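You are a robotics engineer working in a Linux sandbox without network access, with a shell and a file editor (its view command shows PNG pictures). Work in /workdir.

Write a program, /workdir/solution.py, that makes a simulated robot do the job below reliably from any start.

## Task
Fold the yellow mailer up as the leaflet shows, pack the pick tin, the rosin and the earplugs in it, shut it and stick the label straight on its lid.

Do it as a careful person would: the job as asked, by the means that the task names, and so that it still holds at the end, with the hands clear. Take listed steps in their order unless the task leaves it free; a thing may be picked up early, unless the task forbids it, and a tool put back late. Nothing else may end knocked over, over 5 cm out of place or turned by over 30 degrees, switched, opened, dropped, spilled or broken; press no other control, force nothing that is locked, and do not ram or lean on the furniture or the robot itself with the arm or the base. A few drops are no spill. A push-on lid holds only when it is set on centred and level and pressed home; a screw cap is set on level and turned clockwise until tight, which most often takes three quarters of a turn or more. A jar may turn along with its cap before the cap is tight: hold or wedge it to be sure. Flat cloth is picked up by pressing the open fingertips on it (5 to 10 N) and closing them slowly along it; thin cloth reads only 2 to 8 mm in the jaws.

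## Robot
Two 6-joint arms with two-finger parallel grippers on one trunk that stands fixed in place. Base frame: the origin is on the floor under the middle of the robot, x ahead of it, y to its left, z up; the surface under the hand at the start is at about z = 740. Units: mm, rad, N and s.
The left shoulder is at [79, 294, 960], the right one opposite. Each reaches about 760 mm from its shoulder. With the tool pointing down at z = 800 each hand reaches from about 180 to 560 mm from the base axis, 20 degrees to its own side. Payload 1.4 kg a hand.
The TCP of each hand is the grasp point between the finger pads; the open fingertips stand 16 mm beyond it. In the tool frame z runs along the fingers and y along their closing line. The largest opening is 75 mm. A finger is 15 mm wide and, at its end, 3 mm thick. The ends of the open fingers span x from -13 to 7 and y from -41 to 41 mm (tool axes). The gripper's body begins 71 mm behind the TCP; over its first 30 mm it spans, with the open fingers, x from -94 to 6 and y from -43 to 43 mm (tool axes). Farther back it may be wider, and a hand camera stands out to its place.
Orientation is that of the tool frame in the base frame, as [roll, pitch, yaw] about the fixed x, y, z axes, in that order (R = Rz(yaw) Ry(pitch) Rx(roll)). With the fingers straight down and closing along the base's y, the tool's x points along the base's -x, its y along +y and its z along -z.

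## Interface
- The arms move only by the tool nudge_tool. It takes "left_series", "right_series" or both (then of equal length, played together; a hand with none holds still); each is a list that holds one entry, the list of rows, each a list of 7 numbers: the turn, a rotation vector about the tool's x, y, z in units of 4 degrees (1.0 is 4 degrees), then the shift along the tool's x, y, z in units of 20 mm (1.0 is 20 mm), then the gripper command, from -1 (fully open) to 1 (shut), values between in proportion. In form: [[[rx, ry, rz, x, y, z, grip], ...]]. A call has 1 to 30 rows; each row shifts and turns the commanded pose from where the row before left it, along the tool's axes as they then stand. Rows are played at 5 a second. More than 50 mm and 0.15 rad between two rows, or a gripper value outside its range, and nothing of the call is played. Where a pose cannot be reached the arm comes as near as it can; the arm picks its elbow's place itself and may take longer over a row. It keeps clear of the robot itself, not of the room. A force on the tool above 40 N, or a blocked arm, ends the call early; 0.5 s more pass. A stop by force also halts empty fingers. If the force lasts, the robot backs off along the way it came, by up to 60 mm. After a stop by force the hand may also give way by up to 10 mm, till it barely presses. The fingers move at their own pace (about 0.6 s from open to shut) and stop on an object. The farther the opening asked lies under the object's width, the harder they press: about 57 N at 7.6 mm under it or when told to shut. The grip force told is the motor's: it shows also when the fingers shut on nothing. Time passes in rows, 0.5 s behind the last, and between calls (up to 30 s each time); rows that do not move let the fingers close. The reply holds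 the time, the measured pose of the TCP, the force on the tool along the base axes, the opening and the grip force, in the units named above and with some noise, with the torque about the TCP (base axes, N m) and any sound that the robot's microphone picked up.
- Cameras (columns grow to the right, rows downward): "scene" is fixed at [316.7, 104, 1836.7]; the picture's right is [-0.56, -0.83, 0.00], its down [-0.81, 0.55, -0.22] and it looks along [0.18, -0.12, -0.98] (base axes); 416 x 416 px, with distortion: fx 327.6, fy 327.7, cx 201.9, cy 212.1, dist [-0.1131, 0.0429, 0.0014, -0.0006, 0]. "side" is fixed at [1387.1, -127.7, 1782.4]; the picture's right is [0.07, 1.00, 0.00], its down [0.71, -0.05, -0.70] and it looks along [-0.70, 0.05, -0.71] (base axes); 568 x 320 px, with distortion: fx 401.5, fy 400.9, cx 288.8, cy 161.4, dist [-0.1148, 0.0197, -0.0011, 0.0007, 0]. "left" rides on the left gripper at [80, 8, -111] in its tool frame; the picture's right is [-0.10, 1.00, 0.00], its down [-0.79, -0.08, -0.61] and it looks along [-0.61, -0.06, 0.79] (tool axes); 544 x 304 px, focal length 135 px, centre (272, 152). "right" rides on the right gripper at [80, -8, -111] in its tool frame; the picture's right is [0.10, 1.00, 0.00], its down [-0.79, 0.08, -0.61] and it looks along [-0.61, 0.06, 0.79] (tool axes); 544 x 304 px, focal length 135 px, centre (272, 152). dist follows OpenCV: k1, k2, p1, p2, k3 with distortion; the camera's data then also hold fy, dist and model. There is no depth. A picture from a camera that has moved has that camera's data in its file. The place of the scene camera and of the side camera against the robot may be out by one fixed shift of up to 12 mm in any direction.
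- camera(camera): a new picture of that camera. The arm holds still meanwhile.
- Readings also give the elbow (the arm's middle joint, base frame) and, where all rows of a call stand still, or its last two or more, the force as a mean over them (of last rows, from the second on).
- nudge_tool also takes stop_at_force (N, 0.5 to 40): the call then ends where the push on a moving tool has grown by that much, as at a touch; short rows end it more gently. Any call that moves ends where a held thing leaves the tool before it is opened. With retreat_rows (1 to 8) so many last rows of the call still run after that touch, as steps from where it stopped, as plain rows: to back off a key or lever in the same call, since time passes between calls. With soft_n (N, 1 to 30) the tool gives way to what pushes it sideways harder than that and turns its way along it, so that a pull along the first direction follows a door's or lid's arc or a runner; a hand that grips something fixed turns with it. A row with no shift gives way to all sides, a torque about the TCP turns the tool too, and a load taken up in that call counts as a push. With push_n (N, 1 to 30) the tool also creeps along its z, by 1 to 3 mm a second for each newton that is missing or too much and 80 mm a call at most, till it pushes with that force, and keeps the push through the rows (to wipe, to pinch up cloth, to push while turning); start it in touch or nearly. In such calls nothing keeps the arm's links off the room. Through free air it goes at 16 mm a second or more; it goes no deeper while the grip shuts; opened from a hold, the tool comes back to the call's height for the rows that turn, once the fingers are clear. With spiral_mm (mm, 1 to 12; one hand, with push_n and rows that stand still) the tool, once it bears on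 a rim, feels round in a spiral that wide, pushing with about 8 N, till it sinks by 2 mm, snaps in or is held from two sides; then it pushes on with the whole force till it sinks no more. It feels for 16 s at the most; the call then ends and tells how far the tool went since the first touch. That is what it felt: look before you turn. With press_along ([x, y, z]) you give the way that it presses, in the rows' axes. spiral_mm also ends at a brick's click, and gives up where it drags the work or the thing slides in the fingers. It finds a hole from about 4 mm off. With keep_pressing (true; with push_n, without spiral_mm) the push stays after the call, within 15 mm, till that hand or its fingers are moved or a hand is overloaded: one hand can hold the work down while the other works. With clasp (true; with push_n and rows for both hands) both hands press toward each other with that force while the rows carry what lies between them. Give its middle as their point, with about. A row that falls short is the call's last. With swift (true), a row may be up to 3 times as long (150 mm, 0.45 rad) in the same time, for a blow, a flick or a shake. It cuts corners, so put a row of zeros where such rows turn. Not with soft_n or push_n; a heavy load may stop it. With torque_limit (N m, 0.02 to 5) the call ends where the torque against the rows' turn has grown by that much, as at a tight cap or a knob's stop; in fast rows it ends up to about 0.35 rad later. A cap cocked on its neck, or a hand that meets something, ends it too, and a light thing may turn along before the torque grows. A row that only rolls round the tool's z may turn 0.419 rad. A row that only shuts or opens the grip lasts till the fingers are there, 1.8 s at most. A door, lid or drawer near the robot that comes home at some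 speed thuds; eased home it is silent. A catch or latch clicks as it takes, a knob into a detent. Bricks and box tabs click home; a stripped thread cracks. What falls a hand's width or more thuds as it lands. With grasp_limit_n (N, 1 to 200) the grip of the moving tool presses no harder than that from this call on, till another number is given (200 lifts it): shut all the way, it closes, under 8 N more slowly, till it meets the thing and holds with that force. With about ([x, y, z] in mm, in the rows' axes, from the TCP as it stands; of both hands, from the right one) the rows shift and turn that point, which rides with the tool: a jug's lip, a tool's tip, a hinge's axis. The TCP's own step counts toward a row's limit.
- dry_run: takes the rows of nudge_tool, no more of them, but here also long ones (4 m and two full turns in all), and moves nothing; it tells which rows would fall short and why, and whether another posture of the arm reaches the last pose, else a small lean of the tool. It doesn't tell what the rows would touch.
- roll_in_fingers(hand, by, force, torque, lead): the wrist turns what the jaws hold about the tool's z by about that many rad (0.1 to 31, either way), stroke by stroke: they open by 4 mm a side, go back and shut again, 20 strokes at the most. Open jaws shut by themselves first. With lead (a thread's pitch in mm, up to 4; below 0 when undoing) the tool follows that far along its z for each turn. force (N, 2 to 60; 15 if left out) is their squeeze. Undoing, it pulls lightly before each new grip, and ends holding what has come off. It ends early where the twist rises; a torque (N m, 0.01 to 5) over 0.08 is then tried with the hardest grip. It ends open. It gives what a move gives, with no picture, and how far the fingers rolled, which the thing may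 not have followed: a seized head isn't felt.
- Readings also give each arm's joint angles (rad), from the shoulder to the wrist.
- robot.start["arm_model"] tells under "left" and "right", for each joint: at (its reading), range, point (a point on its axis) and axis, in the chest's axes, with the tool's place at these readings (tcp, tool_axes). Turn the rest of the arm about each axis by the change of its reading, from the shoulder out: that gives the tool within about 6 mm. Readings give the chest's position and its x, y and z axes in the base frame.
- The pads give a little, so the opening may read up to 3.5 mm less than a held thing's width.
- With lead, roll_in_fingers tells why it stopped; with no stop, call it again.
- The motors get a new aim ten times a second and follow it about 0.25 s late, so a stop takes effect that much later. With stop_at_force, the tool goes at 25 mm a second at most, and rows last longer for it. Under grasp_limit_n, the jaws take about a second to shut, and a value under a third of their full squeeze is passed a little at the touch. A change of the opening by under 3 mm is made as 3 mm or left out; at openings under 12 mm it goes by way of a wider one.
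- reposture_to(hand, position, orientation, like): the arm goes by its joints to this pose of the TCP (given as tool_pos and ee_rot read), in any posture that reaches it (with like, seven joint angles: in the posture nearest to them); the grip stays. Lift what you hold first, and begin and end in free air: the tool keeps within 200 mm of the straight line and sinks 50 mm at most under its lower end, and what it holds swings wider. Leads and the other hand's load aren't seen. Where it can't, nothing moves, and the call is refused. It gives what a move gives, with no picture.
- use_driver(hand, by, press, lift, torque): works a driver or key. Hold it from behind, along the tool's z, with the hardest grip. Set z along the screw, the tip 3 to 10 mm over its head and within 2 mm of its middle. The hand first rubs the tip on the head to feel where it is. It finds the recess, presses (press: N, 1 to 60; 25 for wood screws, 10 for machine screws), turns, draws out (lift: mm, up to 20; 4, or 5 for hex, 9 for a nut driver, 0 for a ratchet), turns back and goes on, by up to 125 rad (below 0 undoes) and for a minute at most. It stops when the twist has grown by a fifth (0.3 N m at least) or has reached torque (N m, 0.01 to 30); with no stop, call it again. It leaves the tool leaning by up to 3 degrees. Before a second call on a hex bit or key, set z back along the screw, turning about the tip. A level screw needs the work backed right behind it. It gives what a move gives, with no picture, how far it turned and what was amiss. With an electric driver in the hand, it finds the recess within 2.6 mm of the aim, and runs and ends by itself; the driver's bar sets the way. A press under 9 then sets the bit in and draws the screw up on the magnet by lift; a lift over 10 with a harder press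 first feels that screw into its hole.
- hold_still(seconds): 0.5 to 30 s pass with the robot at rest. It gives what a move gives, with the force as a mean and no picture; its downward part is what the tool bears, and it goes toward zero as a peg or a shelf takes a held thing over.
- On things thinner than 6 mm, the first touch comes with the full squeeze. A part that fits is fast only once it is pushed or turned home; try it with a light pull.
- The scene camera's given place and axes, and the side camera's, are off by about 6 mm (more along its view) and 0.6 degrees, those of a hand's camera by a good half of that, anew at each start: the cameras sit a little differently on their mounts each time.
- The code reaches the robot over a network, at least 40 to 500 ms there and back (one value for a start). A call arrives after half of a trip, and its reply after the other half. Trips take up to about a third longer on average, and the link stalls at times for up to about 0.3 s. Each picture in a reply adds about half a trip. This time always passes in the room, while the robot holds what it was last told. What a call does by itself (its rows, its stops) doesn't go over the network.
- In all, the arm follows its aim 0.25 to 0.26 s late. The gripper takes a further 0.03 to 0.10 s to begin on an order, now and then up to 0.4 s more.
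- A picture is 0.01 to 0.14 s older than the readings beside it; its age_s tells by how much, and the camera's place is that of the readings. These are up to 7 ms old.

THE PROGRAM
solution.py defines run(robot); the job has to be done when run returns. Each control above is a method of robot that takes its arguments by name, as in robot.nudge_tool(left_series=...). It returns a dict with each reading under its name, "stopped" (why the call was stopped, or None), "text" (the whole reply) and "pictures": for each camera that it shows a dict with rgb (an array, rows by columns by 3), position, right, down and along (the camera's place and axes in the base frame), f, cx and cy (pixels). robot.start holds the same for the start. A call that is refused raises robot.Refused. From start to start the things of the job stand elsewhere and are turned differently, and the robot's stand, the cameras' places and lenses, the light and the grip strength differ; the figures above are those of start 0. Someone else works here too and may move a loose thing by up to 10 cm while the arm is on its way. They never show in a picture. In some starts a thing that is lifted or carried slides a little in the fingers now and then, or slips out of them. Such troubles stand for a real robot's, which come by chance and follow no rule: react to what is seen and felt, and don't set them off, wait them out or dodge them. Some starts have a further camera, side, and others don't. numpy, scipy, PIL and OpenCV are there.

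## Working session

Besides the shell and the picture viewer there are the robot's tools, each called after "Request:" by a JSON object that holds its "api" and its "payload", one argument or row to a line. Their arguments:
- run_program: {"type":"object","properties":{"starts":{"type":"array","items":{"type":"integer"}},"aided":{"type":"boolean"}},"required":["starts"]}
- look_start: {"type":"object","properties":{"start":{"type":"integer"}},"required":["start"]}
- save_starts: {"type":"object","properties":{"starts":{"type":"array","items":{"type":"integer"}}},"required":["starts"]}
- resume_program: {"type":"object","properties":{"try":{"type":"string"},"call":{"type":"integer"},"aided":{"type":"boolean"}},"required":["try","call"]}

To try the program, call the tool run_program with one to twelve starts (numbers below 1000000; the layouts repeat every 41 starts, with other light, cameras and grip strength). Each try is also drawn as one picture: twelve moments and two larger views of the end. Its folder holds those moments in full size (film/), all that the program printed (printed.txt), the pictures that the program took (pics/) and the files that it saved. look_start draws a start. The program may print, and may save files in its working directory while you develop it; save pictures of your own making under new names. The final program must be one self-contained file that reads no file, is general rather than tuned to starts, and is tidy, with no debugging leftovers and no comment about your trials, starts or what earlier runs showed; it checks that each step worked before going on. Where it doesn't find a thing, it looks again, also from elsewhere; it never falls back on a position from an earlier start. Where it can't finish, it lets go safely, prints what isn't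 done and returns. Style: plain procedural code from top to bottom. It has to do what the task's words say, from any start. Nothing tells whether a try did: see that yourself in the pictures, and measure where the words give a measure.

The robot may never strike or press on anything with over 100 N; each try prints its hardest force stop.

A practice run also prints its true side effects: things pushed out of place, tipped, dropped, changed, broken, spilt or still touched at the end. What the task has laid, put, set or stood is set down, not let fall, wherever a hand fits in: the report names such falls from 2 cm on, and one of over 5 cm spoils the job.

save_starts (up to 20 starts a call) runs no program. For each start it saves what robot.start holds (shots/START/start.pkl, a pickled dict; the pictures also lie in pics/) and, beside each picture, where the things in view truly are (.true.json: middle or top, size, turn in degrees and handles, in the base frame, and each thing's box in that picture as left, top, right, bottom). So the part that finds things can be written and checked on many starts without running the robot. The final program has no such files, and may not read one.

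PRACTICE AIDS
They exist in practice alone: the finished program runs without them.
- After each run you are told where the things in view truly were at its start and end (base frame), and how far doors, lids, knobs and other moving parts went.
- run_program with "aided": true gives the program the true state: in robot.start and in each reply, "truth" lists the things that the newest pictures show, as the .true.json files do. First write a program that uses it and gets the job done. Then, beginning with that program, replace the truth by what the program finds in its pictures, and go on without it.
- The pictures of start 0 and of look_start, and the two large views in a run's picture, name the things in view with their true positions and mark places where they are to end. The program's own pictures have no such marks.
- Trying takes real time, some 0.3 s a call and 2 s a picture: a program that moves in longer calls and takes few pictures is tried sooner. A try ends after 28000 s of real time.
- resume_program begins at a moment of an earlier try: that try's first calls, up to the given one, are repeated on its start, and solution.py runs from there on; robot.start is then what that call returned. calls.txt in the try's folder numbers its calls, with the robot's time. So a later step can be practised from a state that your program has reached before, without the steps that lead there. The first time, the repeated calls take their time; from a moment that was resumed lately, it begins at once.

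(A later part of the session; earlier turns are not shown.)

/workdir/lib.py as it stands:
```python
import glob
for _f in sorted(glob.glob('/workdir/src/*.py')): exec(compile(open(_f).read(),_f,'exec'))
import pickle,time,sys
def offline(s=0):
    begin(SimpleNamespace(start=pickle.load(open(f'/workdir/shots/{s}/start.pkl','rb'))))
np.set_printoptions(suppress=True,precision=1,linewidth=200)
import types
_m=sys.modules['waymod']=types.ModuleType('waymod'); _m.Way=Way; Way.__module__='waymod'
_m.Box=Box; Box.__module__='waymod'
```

```bash
cd /workdir && wc -l src/*.py devlib.py lib.py
```

```text
  304 src/10_motion.py
  282 src/20_vision.py
  123 src/25_paths.py
   54 src/30_survey.py
  155 src/40_fold.py
  126 devlib.py
    9 lib.py
 1053 total
```

```bash
cd /workdir && cat src/10_motion.py src/40_fold.py
```

```text
"""Fold the mailer, pack it, shut it and label it.

Lengths are in mm, forces in N, angles of poses and creases in degrees.
"""
import itertools
import re
from collections import namedtuple
from types import SimpleNamespace

import cv2
import numpy as np
from scipy.ndimage import map_coordinates
from scipy.sparse.csgraph import dijkstra
from scipy.spatial.distance import cdist
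from scipy.spatial.transform import Rotation

HANDS = ('left', 'right')
SIDE = {'left': 1, 'right': -1}
OTHER = {'left': 'right', 'right': 'left'}
TABLE = 740.0
UP = np.array([0.0, 0.0, 1.0])

S = SimpleNamespace()  # the robot and all that is known so far


class GiveUp(Exception):
    """A step of the job cannot be done."""


# ---------------------------------------------------------------- geometry

def turn(axis, rad):
    x, y, z = axis
    k = np.array([[0, -z, y], [z, 0, -x], [-y, x, 0]])
    return np.eye(3) + np.sin(rad) * k + (1 - np.cos(rad)) * k @ k


def rot_x(deg):
    return turn((1, 0, 0), np.radians(deg))


def rot_y(deg):
    return turn((0, 1, 0), np.radians(deg))


def rot_z(deg):
    return turn((0, 0, 1), np.radians(deg))


def from_vector(vector):
    size = np.linalg.norm(vector)
    return turn(vector / size, size) if size > 1e-12 else np.eye(3)


def to_vector(rot):
    return Rotation.from_matrix(rot).as_rotvec()


def vec(*values):
    return np.array(values, float)


def unit(vector):
    return vector / np.linalg.norm(vector, axis=-1, keepdims=True).clip(1e-9)


def cos(deg):
    return np.cos(np.radians(deg))


def sin(deg):
    return np.sin(np.radians(deg))


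def wrap(deg, period=360):
    return (deg + period / 2) % period - period / 2


def tool(yaw=0, tilt=0, roll=0, spin=0):
    """Tool pointing down, its fingers tilted ahead and rolled to the left, all turned by yaw."""
    return rot_z(yaw) @ rot_x(roll) @ rot_y(-tilt) @ np.diag([-1.0, 1, -1]) @ rot_z(spin)


# ---------------------------------------------------------------- arms

JOINTS = [0, 1, 3, 4, 5, 6]                         # the readings that belong to real joints
STIFFNESS = vec(80, 80, 80, 10, 10, 10)             # N m / rad
STICTION = vec(4.5, 14, 11, 7, 7.5, 7) / 1000       # rad by which a joint trails its aim
TIP = vec(0, 0, 14)                                 # end of the shut fingers in the tool frame
OPEN, SHUT = 75, 0

Way = namedtuple('Way', 'point rot force tip jaws', defaults=((0, 0, 0), TIP, None))


def read_arm(hand):
    model = S.reading['arm_model'][hand]
    chest = np.array(S.reading['chest position'])
    return SimpleNamespace(
        at=np.array(model['at'])[JOINTS], limits=np.array(model['range'])[JOINTS],
        points=np.array(model['point'])[JOINTS] + chest, axes=unit(np.array(model['axis'])[JOINTS]),
        tcp=np.array(model['tcp']) + chest, rot=Rotation.from_matrix(np.array(model['tool_axes']).T).as_matrix(),
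        offset=np.zeros(6), mount=np.zeros(6), opening=OPEN, load=[])


def forward(hand, q):
    """Place, orientation and Jacobian of the TCP."""
    arm = S.arm[hand]
    rot, shift, points, axes = np.eye(3), np.zeros(3), [], []
    for point, axis, angle in zip(arm.points, arm.axes, q - arm.at):
        points.append(rot @ point + shift)
        axes.append(rot @ axis)
        rot = rot @ turn(axis, angle)
        shift = points[-1] - rot @ point
    tcp = rot @ arm.tcp + shift
    return tcp, rot @ arm.rot, np.vstack([np.cross(axes, tcp - points).T, np.transpose(axes)])


def inverse(hand, tcp, rot, near):
    """Joint angles for a pose, or None where it is out of reach."""
    arm = S.arm[hand]
    low, high = (arm.limits + arm.offset[:, None] + [0.03, -0.03]).T
    weight = vec(1, 1, 1, 200, 200, 200)
    for q in (near, vec(0.5, 0.7, 1.4, 0.7, 1.57, 1.2), vec(0.5, 0.7, 1.4, 0.7, 1.57, -1.2)):
        for _ in range(40):
            here, facing, jacobian = forward(hand, q)
            miss = np.r_[tcp - here, to_vector(rot @ facing.T)] * weight
            if np.linalg.norm(miss) < 0.05:
                return q
            jacobian = jacobian * weight[:, None]
            change = np.linalg.solve(jacobian.T @ jacobian + 25 * np.eye(6), jacobian.T @ miss)
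            q = np.clip(q + change * min(1, 0.4 / np.abs(change).max()), low, high)
    return None


def joints_for(hand, way, near=None):
    near = S.arm[hand].goal if near is None else near
    return inverse(hand, way.point - way.rot @ way.tip, way.rot, near)


def read_joints(hand):
    return np.array(S.reading[hand + '_joint angles'])[JOINTS]


def read_pose(hand):
    return (np.array(S.reading[hand + '_tool_pos']),
            Rotation.from_euler('xyz', S.reading[hand + '_ee_rot']).as_matrix())


def where(hand, tip=TIP):
    """Where a point of the tool really is, and how the tool is turned."""
    tcp, rot, _ = forward(hand, read_joints(hand) + S.arm[hand].offset)
    return Way(tcp + rot @ tip, rot, tip=tip)


def felt(hand):
    return np.array(S.reading.get(hand + '_mean force', S.reading[hand + '_contact_force']))


def opening(hand):
    return S.reading[hand + '_opening']


def take_over(hand):
    """Plan on from where the arm has come to rest."""
    arm = S.arm[hand]
    arm.aim, arm.goal = read_pose(hand), read_joints(hand) + arm.offset
    arm.force, arm.drift = np.zeros(3), np.zeros(6)


def motor_aim(hand, motors):
    arm = S.arm[hand]
    return *forward(hand, np.clip(motors, *(arm.limits + [0.005, -0.005]).T))[:2], arm.opening


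def aim_for(hand, q, force, tip):
    """The pose to command so that the soft arm rests at q while its tip pushes with this force."""
    arm = S.arm[hand]
    arm.drift = np.clip(arm.drift + (q - arm.goal) / 0.004, -1, 1)
    arm.goal, arm.force = q, force
    _, rot, jacobian = forward(hand, q)
    torque = (jacobian[:3].T @ force + jacobian[3:].T @ np.cross(rot @ tip, force)) / 1000
    motors = q - arm.offset + torque / STIFFNESS + arm.drift * STICTION
    return motor_aim(hand, motors)


def plan(hand, ways, step):
    """Aims that lead the tip along straight lines through these ways."""
    arm, aims = S.arm[hand], []
    for way in ways:
        arm.opening = arm.opening if way.jaws is None else way.jaws
        tcp, rot, _ = forward(hand, arm.goal)
        point, force, swing = tcp + rot @ way.tip, arm.force, to_vector(rot.T @ way.rot)
        rows = np.linalg.norm([way.point - point, swing, way.force - force], axis=1) / (step, 0.1, 4)
        rows = max(1, int(np.ceil(rows.max() - 0.02)))
        for share in np.arange(1, rows + 1) / rows:
            between = Way(point + share * (way.point - point), rot @ from_vector(share * swing), tip=way.tip)
            q = joints_for(hand, between)
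            if q is None or np.abs(q - arm.goal).max() > 0.7:
                take_over(hand)
                raise GiveUp(f'the {hand} hand cannot reach {np.round(between.point)}')
            aims.append(aim_for(hand, q, force + share * (way.force - force), way.tip))
    return aims


def in_steps(hand, aims):
    """These aims, with more in between where a row cannot go that far."""
    steps, (start, facing) = [], S.arm[hand].aim
    for tcp, rot, jaws in aims:
        swing = to_vector(facing.T @ rot)
        parts = int(max(np.linalg.norm(tcp - start) / 49, np.linalg.norm(swing) / 0.147)) + 1
        steps += [(start + share * (tcp - start), facing @ from_vector(share * swing), jaws)
                  for share in np.arange(1, parts + 1) / parts]
        start, facing = tcp, rot
    return steps


def row_to(hand, tcp, rot, jaws):
    (start, facing), S.arm[hand].aim = S.arm[hand].aim, (tcp, rot)
    return [*(np.degrees(to_vector(facing.T @ rot)) / 4).tolist(), *(facing.T @ (tcp - start) / 20).tolist(),
            float(1 - 2 * jaws / OPEN)]


def play(aims, rest=0, **options):
    """Play the aims of one or both hands; tells whether they were played to their end.
    Any stop takes the aims of both hands away, so that a hand that holds something down gets its own back."""
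    moving, done = list(aims), True
    while any(aims.values()) or rest:
        aims = {hand: in_steps(hand, aims[hand]) for hand in aims}
        count, rest = max(map(len, aims.values())) + rest, 0
        for hand, steps in aims.items():
            steps += (steps[-1:] or [(*S.arm[hand].aim, S.arm[hand].opening)]) * (count - len(steps))
        S.reading = S.robot.nudge_tool(**options, **{hand + '_series': [[row_to(hand, *aim) for aim in steps[:30]]]
                                                     for hand, steps in aims.items()})
        S.clicks += S.reading['text'].count('click')
        stop = S.reading['stopped']
        lost = re.search(r'row (\d+).*held thing left', stop or '')
        aims = {hand: steps[int(lost[1]) - 1 if lost else 30:] for hand, steps in aims.items()}
        if stop:
            for hand in HANDS:
                aims.setdefault(hand, [(*S.arm[hand].aim, S.arm[hand].opening)] * done)
                S.arm[hand].aim = read_pose(hand)
        if not lost and (stop or 'out of reach' in S.reading['text']):
            for hand in moving if done else HANDS:
                take_over(hand)
            aims, options, done = {hand: aims[hand] for hand in aims if done and hand not in moving}, {}, False
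    return done


def move(hand, *ways, step=30, rest=0, jaws=None, **options):
    """Lead the tip along straight lines, by step mm a row."""
    if jaws is not None:
        S.arm[hand].opening = jaws
    return play({hand: plan(hand, ways, step)}, rest, **options)


def plan_swing(hand, ways):
    """Aims that turn all joints evenly from way to way."""
    arm, aims = S.arm[hand], []
    for way in ways:
        start, end = arm.goal, joints_for(hand, way)
        if end is None:
            take_over(hand)
            raise GiveUp(f'the {hand} hand cannot reach {np.round(way.point)}')
        rows = int(np.linalg.norm((end - start) * vec(1.3, 1, 1, 1, 1, 1)) / 0.12) + 1
        aims += [aim_for(hand, start + (end - start) * row / rows, np.zeros(3), TIP) for row in range(1, rows + 1)]
    return aims


def swing(hand, *ways, rest=0, jaws=None):
    """Go through free air."""
    if jaws is not None:
        S.arm[hand].opening = jaws
    return play({hand: plan_swing(hand, ways)}, rest)


def settle(hand, within=1.5):
    """Take up what the joints' friction has left of the last move."""
    arm = S.arm[hand]
    for _ in range(3):
        miss = arm.goal - arm.offset - read_joints(hand)
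        if np.linalg.norm(forward(hand, arm.goal)[0] - where(hand, np.zeros(3)).point) < within:
            return
        off = np.abs(miss) > 0.002
        onward = arm.drift * miss > 0
        drift = np.where(onward, arm.drift + miss / STICTION, 0.9 * np.sign(miss))
        arm.drift = np.where(off, drift, 0).clip(-2.5, 2.5)
        play({hand: [motor_aim(hand, arm.goal - arm.offset + arm.drift * STICTION)]}, rest=1)


def set_jaws(hand, width, rest=3, **options):
    S.arm[hand].opening = width
    return play({hand: []}, rest, **options)


def wait(seconds):
    S.reading = S.robot.hold_still(seconds=seconds)


def begin(robot):
    S.robot, S.reading = robot, robot.start
    S.arm = {hand: read_arm(hand) for hand in HANDS}
    S.things, S.clicks = {'stand': STAND}, 0
    for hand in HANDS:
        take_over(hand)


# ---------------------------------------------------------------- holding and creasing

def spot(x, y, z=0):
    """The place in the room of a point in the mailer's frame."""
    return vec(S.mailer['x'], S.mailer['y'], TABLE) + rot_z(S.mailer['yaw']) @ (x, y, z)


def facing(hand, *angles, **named):
    """A hand's orientation in the mailer's frame."""
    return rot_z(S.mailer['yaw']) @ hand_tool(hand, *angles, **named)


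def lowest_corner(rot, y=0):
    """The corner of the fingertips that touches first from above."""
    return TIP + (-5 * np.clip(rot[2, 0] / 0.1, -1, 1), y, 0)


def together(ways, step=30, rest=0):
    return play({hand: plan(hand, ways[hand], step) for hand in ways}, rest)


def press(ways, force, jaws):
    """Come down on the card with these hands and keep pressing on it."""
    for hand, way in ways.items():
        S.arm[hand].pressing = way
        travel(hand, way._replace(point=way.point + 35 * UP), jaws)
    together({hand: [way._replace(point=way.point + 10 * UP)] for hand, way in ways.items()}, step=20)
    together({hand: [way._replace(force=-3 * UP), way._replace(force=-force * UP)] for hand, way in ways.items()},
             step=4, rest=1)


def hold(hand, point, rot, force=18, jaws=SHUT):
    press({hand: Way(point, rot, tip=lowest_corner(rot))}, force, jaws)


def let_go(*hands, rise=35):
    ways = {hand: S.arm[hand].pressing for hand in hands}
    ways = {hand: way._replace(point=where(hand, way.tip).point * (1, 1, 0) + way.point * UP)
            for hand, way in ways.items()}
    together({hand: [way] for hand, way in ways.items()}, rest=1)
    together({hand: [way._replace(point=way.point + up * UP) for up in (10, rise)] for hand, way in ways.items()})


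def slide(x, y, yaw, points):
    """Slide the mailer under the fingertips of both hands."""
    def fingertip(hand):
        return Way(spot(*points[hand]), facing(hand, 0, 0, -10))

    start, end = vec(*(S.mailer[name] for name in ('x', 'y', 'yaw'))), vec(x, y, yaw)
    press({hand: fingertip(hand) for hand in HANDS}, 7, SHUT)
    ways = {hand: [] for hand in HANDS}
    for share in np.linspace(0, 1, 2 + int(np.linalg.norm((end - start) * (1, 1, 4)) / 8))[1:]:
        S.mailer.update(zip(('x', 'y', 'yaw'), start + share * (end - start)))
        for hand in HANDS:
            before, S.arm[hand].pressing = S.arm[hand].pressing, fingertip(hand)
            ways[hand].append(fingertip(hand)._replace(force=2.5 * unit(fingertip(hand).point - before.point) - 7 * UP))
    together(ways, rest=1)
    for _ in range(4):
        miss = {hand: (spot(*points[hand]) - where(hand).point) * (1, 1, 0) for hand in HANDS}
        if max(map(np.linalg.norm, miss.values())) < 3:
            break
        ways = {hand: [ways[hand][-1]._replace(point=ways[hand][-1].point + miss[hand])] for hand in HANDS}
        together(ways, step=6, rest=1)
    let_go(*HANDS)


def on_arc(name, x, y, angle):
    """With a crease at this angle: a point of its panel, the way out from the crease and the way it folds."""
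    rot, shift = unfold({**S.mailer, name: angle})[name]
    return shift + rot @ (x, y, 0), rot @ (*PANELS[name].outward, 0), rot[:, 2]


def pry(hand, name, x, y, rot, tip, jaws, to, push=9, bend=1.3):
    """Raise a panel by the friction of a finger's pad, which pushes on its edge toward the crease."""
    edge, out, _ = on_arc(name, x, y, 0)
    edge = edge - CARD / 2 * UP
    travel(hand, Way(edge + 8 * out + 40 * UP, rot, tip=tip), jaws)
    move(hand, Way(edge + 6 * out + 9 * UP, rot, tip=tip), step=20, rest=1)
    settle(hand)
    move(hand, Way(edge + 5 * out + UP, rot, -UP, tip), step=2, rest=1)
    edge[2] = where(hand, tip).point[2]
    for _ in range(5):
        move(hand, Way(edge, rot, -UP - 3 * out, tip), step=2, rest=1)
        if felt(hand)[2] < 6:
            break
        edge = edge + 0.7 * UP
    move(hand, Way(edge, rot, -3 * UP - push * out, tip), step=3, rest=1)
    ways = []
    for angle in np.arange(4, to + 1, 4):
        point, along, normal = on_arc(name, x, y, angle)
        ways.append(Way(point - CARD / 2 * normal, rot, bend * normal - push * along, tip))
    move(hand, *ways, step=10, rest=3)
    move(hand, Way(point + 20 * along, rot, tip=tip), Way(point + 20 * along + 40 * out, rot, tip=tip), step=15)


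# Which hand raises a wall by its ear, where and how askew it pinches, and the ear's angle on the way.
STROKE = (0, 30, 60, 90, 120, 146)
RAISING = {'back': ('left', (108, 124, 0), 23, (42, 38, 27, 8, -10, -15)),
           'front': ('right', (-113, -128, 0), 31, (40, 37, 30, 6, -17, -24))}


def ear_grip(wall, angle):
    """The grip on a wall's ear when the wall stands at this angle."""
    hand, point, askew, bends = RAISING[wall]
    ear = f'{hand} {wall} ear'
    rot, shift = unfold({**S.mailer, wall: angle, ear: np.interp(angle, STROKE, bends)})[ear]
    return Way(shift + rot @ point, rot @ rot_z(-askew) @ hand_tool(hand, roll=-90))


# For the ears of each wall: where the fingertips push, and the hand's angles at 0 and at 145 degrees.
TUCKING = {'back': (82, (-15, 5, -60), (15, 20, -60)), 'front': (-77, (-80, 45, 30), (-84, 50, 0))}


def behind_ear(hand, wall, angle, force=0):
    x, first, last = TUCKING[wall]
    point, _, normal = on_arc(f'{hand} {wall} ear', x, SIDE[hand] * 140, angle)
    rot = facing(hand, *(vec(*first) + (vec(*last) - first) * np.clip(angle / 145, 0, 1)))
    return Way(point - 6 * normal, rot, force * normal)


def backed_off(way, by):
    return Way(way.point - by * way.rot[:, 2], way.rot, tip=way.tip)


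def behind_wall(hand, wall, angle, force=0):
    x, y, angles = {'back': (95, 88, (-6, 4, -64)), 'front': (-117, 70, (-80, 35, 32))}[wall]
    point, _, normal = on_arc(wall, x, SIDE[hand] * y, angle)
    return Way(point - 6 * normal, facing(hand, *angles), force * normal)


def on_inner(hand, outer, inner, x, reach):
    """With the side walls at these angles: the inner one's orientation, and its point at reach from its crease."""
    share = np.clip((inner - 90) / 90, 0, 1)
    state = {**S.mailer, hand + ' outer': outer, hand + ' rim': 90 * share, hand + ' inner': inner - 90 * share}
    rot, shift = unfold(state)[hand + ' inner']
    return rot, shift + rot @ (x, SIDE[hand] * (184 + reach), 0)


def inner_grip(hand, outer, inner, force=0):
    rot, point = on_inner(hand, outer, inner, -30, 46)
    return Way(point, rot @ hand_tool(hand, 0, 15, -90), force * on_arc(hand + ' outer', 0, 0, outer)[2])


def astride(hand, outer, depth, lean, jaws, push=2.5):
    """Jaws round the fold of a side wall, the outer fingertip on the outer wall at depth under the fold."""
    point, _, normal = on_arc(hand + ' outer', 15, SIDE[hand] * (184 - depth), outer)
    return Way(point - CARD / 2 * normal, facing(hand, 0, 40, -lean), push * normal,
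               TIP + (0, SIDE[hand] * jaws / 2, 0), jaws)


def palm_on_wall(hand, force, height=80, cock=0):
    """The gripper's body on top of a side wall that stands between its fingers."""
    return Way(spot(-44, SIDE[hand] * 100, height), facing(hand, 0, 40, cock), -force * UP, vec(6, 0, -71))
```

```bash
cd /workdir && cat devlib.py solution.py o.sh
```

```text
exec(open('/workdir/lib.py').read())
import traceback,os,copy
D=SimpleNamespace(n=0,log=[],truth={},t0=time.time())
class Wrap:
    def __init__(s,r): s._r=r; s.start=r.start; s.Refused=r.Refused
    def __getattr__(s,k):
        f=getattr(s._r,k)
        def g(**a):
            r=f(**a); D.n+=1
            for t in r.get('truth') or []: D.truth[t['name'].replace('yellow mailer ','')]=dict(t,n=D.n)
            if k=='camera':
                D.log.append(dict(n=D.n,cam=a['camera'],pic=r['pictures'][a['camera']],reading={x:y for x,y in S.reading.items() if x not in('pictures','truth','text')},truth=copy.deepcopy(D.truth),arm=copy.deepcopy(S.arm),mailer=dict(getattr(S,'mailer',{})),tag=getattr(D,'tag','')))
            elif k!='dry_run':
                odd=[l for l in r['text'].split('\n') if l and not l.startswith(('left_','right_','time','chest','stops so','stopped in','left joints','right joints','truth'))]
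                if odd or r['stopped']: P('  !',D.n,r['stopped'],odd)
            return r
        return g
def P(*a):
    print(*[np.round(x,1).tolist() if isinstance(x,(np.ndarray,float)) else x for x in a],file=D.f); D.f.flush()
def start(robot,res=None):
    D.f=open('out.txt','w')
    if res:
        run=glob.glob(f'/workdir/runs/{res[0]}*')[0]
        st,D.n,D.truth=pickle.load(open(f'{run}/mark_{res[1]}.pkl','rb')); S.__dict__.update(st); S.robot=Wrap(robot)
        if len(res)>2 and not getattr(D,'fake',0):
            D.n=res[2]; S.reading=robot.start
            for h in res[3:]: take_over(h)
        S.clicks=getattr(S,'clicks',0)
        for a in S.arm.values(): a.load=getattr(a,'load',[])
        if not hasattr(S,'things'): S.things={'stand':STAND,'feeder':Box(vec(387,-373,778),-13,(130,120,76))}
    else:
        begin(Wrap(robot))
        for t in robot.start.get('truth') or []: D.truth[t['name'].replace('yellow mailer ','')]=t
def mark(name):
    pickle.dump(({k:v for k,v in S.__dict__.items() if k!='robot'},D.n,D.truth),open(f'mark_{name}.pkl','wb')); P('== mark',name,'call',D.n,'t',round(S.reading['time']),'real',round(time.time()-D.t0))
NAMES={'front':'front wall','back':'back wall','lid':'','tuck':'tuck flap'}
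def tname(k):
    if k in('front','back'): return k+' wall'
    if k=='lid': return 'lid'
    return k.replace('outer','outer wall').replace('inner','inner wall').replace('rim','wall top').replace('wing','lid wing')
def T(*ks,truth=None):
    t=truth or D.truth
    return [t.get(tname(k),{}).get('now') for k in ks]
def TM():
    t=D.truth.get('yellow mailer'); return t and (t['centre'],t['yaw']+90,t.get('tilt'))
def sync(*ks):
    for k in ks or CREASES:
        v=T(k)[0]
        if v is not None: S.mailer[k]=v
def TS(*ks): return ' '.join(str(T(k)[0])+('' if D.truth.get(tname(k),{}).get('n',0)>=D.n-2 else '?') for k in ks)
def rep(h,*a,tip=TIP,ks=()): P(*a,where(h,tip).point,'F',felt(h),'o',opening(h),TS(*ks))
def experiment(f,res=None):
    def run(robot):
        start(robot,res)
        try: f()
        except Exception: P(traceback.format_exc()[-900:])
        finally: pickle.dump(D.log,open('log.pkl','wb')); P('end call',D.n,'real',round(time.time()-D.t0))
    return run
import re
def dry(tg):
    """tg: hand -> list of ways; returns first short row (0-based) or None, and reason"""
    a={}; n=max(map(len,tg.values()))
    for h,W in tg.items():
        p,R=S.arm[h].aim; rows=[]
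        for w in W+[W[-1]]*(n-len(W)):
            t=w.point-w.rot@w.tip; rows.append([*(np.degrees(to_vector(R.T@w.rot))/4).tolist(),*(R.T@(t-p)/20).tolist(),1-2*S.arm[h].opening/75]); p,R=t,w.rot
        a[h+'_series']=[rows]
    t=S.robot.dry_run(**a)['text']; m=re.findall(r'\(row (\d+): ([^;]*)',t)
    if not m: return None,''
    m=min(m,key=lambda x:int(x[0])); return int(m[0])-1,m[1]
def keyed(h,keys,a):
    """keys: rows (angle,pitch,yaw,roll)"""
    k=np.array(keys,float); b,y,r=[np.interp(a,k[:,0],k[:,i]) for i in (1,2,3)]; return rot_z(S.mailer['yaw'])@rot_y(-b)@hand_tool(h,y,0,r,0)
def arcs(h,crease,panel,pt,a0,a1,keys,tip,F,extra=(0,0,0),da=3):
    W=[]
    for b in np.linspace(a0,a1,max(2,int(abs(a1-a0)/da)+1)):
        rot,shift=unfold({**S.mailer,crease:b})[panel]; W.append(Way(shift+rot@pt,keyed(h,keys,b),F*rot[:,2]+rot@extra,tip))
    return W
def truth_state(off=(7.5,-3.3,-1)):
    sync(); c,y,_=TM(); S.mailer.update(x=c[0]+off[0],y=c[1]+off[1],yaw=wrap(y)+off[2])
def see(h,way,ks=(),tag=''):
    D.tag=tag; v=look(h,way); D.tag=''; truth_state(); m0=dict(S.mailer); m,d=track([v],ks)
    P('see',tag,*[f"{k}:{m[k]:.1f}({m0[k]:.1f})~{d[k]:.1f}" for k in d]); S.mailer.update({k:m[k] for k in('x','y','yaw')})
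def loc(p): return rot_z(-S.mailer['yaw'])@(p-spot(0,0,0))
def ear(h,wall,top=148):
    e=f'{h} {wall} ear'; ks=(e,'front','back'); a0=S.mailer[e]; P('--',e)
    w=behind_ear(h,wall,a0-22); travel(h,backed_off(w,45),SHUT); move(h,w,step=12,rest=1)
    for A in (np.arange(a0,50,8),np.linspace(56,top,12)):
        W=[behind_ear(h,wall,a,1.5) for a in A]; move(h,*W,step=10,rest=2); snap(h); rep(h,A[-1],W[-1].point,ks=ks)
    wait(10)
    W=[behind_ear(h,wall,a,0) for a in np.arange(top-10,64,-12)]; move(h,*W,backed_off(W[-1],50),step=15); snap(h); rep(h,'off',ks=ks); P(TM()); sync()
def upright(h,wall):
    a0=S.mailer[wall]; w=behind_wall(h,wall,a0-18); travel(h,backed_off(w,35),SHUT)
    move(h,w,*[behind_wall(h,wall,a,1.3) for a in np.linspace(a0,93,5)],step=10,rest=2); snap(h); P(wall,T(wall))
    w=behind_wall(h,wall,66); move(h,w,backed_off(w,35),step=12); snap(h); sync(); P(wall,T(wall))
def assume(**k):
    if getattr(D,'fake',0): S.mailer.update({a.replace('_',' '):b for a,b in k.items()})

def side_keys(h): return (h+' outer',h+' rim',h+' inner','front','back',h+' front ear',h+' back ear')
def tell(h,t,ks): snap('side'); rep(h,t,loc(where(h).point),ks=ks); P('      ',TM())
def lift_side(h):
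    ks=side_keys(h); C=S.mailer[h+' inner']; g=inner_grip(h,0,C+6); travel(h,backed_off(g,50),40); move(h,g,step=8,rest=1); set_jaws(h,0,rest=5); tell(h,'pinch',ks)
    move(h,*[inner_grip(h,a,C+6-a*.4,1.5*min(1,a/15)) for a in np.arange(0,91,5)],step=10,rest=2); tell(h,'A90',ks); wait(8)
    move(h,*[inner_grip(h,a,C+6-a*.3) for a in np.arange(85,54,-5)],step=10); set_jaws(h,30); move(h,backed_off(inner_grip(h,55,C-10),45),step=15); tell(h,'lifted',ks); sync()
def roll_side(h):
    ks=side_keys(h); A=S.mailer[h+' outer']
    travel(h,backed_off(astride(h,A,28,58,54,0),80),54)
    move(h,astride(h,A,28,58,54,0),step=10,rest=2); tell(h,'at',ks)
    move(h,*[astride(h,a,28,58,54) for a in np.linspace(A,90,8)],step=10,rest=2); tell(h,'A90',ks)
    K=[(28,58,54),(34,40,50),(42,15,46),(52,0,34),(58,0,27)]
    move(h,*[astride(h,90,*k) for a,b in zip(K,K[1:]) for k in np.linspace(a,b,5)[1:]],step=10,rest=2); tell(h,'rolled',ks); mark('rolled'+h)
    latch(h)
def latch(h):
    ks=side_keys(h); c0=S.clicks
    move(h,palm_on_wall(h,0,84),palm_on_wall(h,12),jaws=24,step=5,rest=2); set_jaws(h,0,rest=5); tell(h,'hard',ks)
    for k in range(2):
        set_jaws(h,14,rest=1); move(h,palm_on_wall(h,28),step=4,rest=3); tell(h,'press',ks)
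        move(h,*[palm_on_wall(h,14,cock=c) for c in (0,4,8,12)],step=4,rest=2); tell(h,'cock',ks)
        for c in (12,8,4):
            move(h,*[palm_on_wall(h,30,cock=c-d) for d in (0,1,2,3)],step=4,rest=2); tell(h,c-3,ks)
            if S.clicks>c0: return
_move=move
def move(h,*W,**k):
    r=_move(h,*W,**k)
    if getattr(D,'verbose',0) and W: P('   mv',loc(W[-1].point),np.round(W[-1].force,1).tolist(),'->',loc(where(h,W[-1].tip).point),'F',felt(h))
    return r
exec(open('/workdir/devlib.py').read())
def exp():
    h='left'; o='right'; truth_state()
    latch(h); mark('left')
    move(h,palm_on_wall(h,20),step=4,rest=1); set_jaws(h,0,rest=4)
    S.mailer.update({'left outer':90,'left rim':90,'left inner':90}); let_go(o,rise=100); snap('side'); truth_state(); P(TM()); mark('held')
    R=facing(o,0,0,-10,0); D.verbose=1
    pry(o,o+' inner',-5,SIDE[o]*257,R,lowest_corner(R,SIDE[o]*25),50,100,bend=1.6); D.verbose=0; tell(o,'pried',side_keys(o)); snap(o); sync(); assume(right_inner=50); mark('pried')
    if S.mailer['right inner']<30: return
    lift_side(o); assume(right_outer=48,right_inner=50); mark('lifted')
    roll_side(o); mark('right')
run=experiment(exp,('055','rolledleft'))
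#!/bin/bash
d=$(ls -d /workdir/runs/* | tail -1); n=$(basename $d | cut -d_ -f1); for r in /workdir/runs/${n}_*; do echo "## $(basename $r)"; cut -c1-${1:-260} $r/out.txt; done
```

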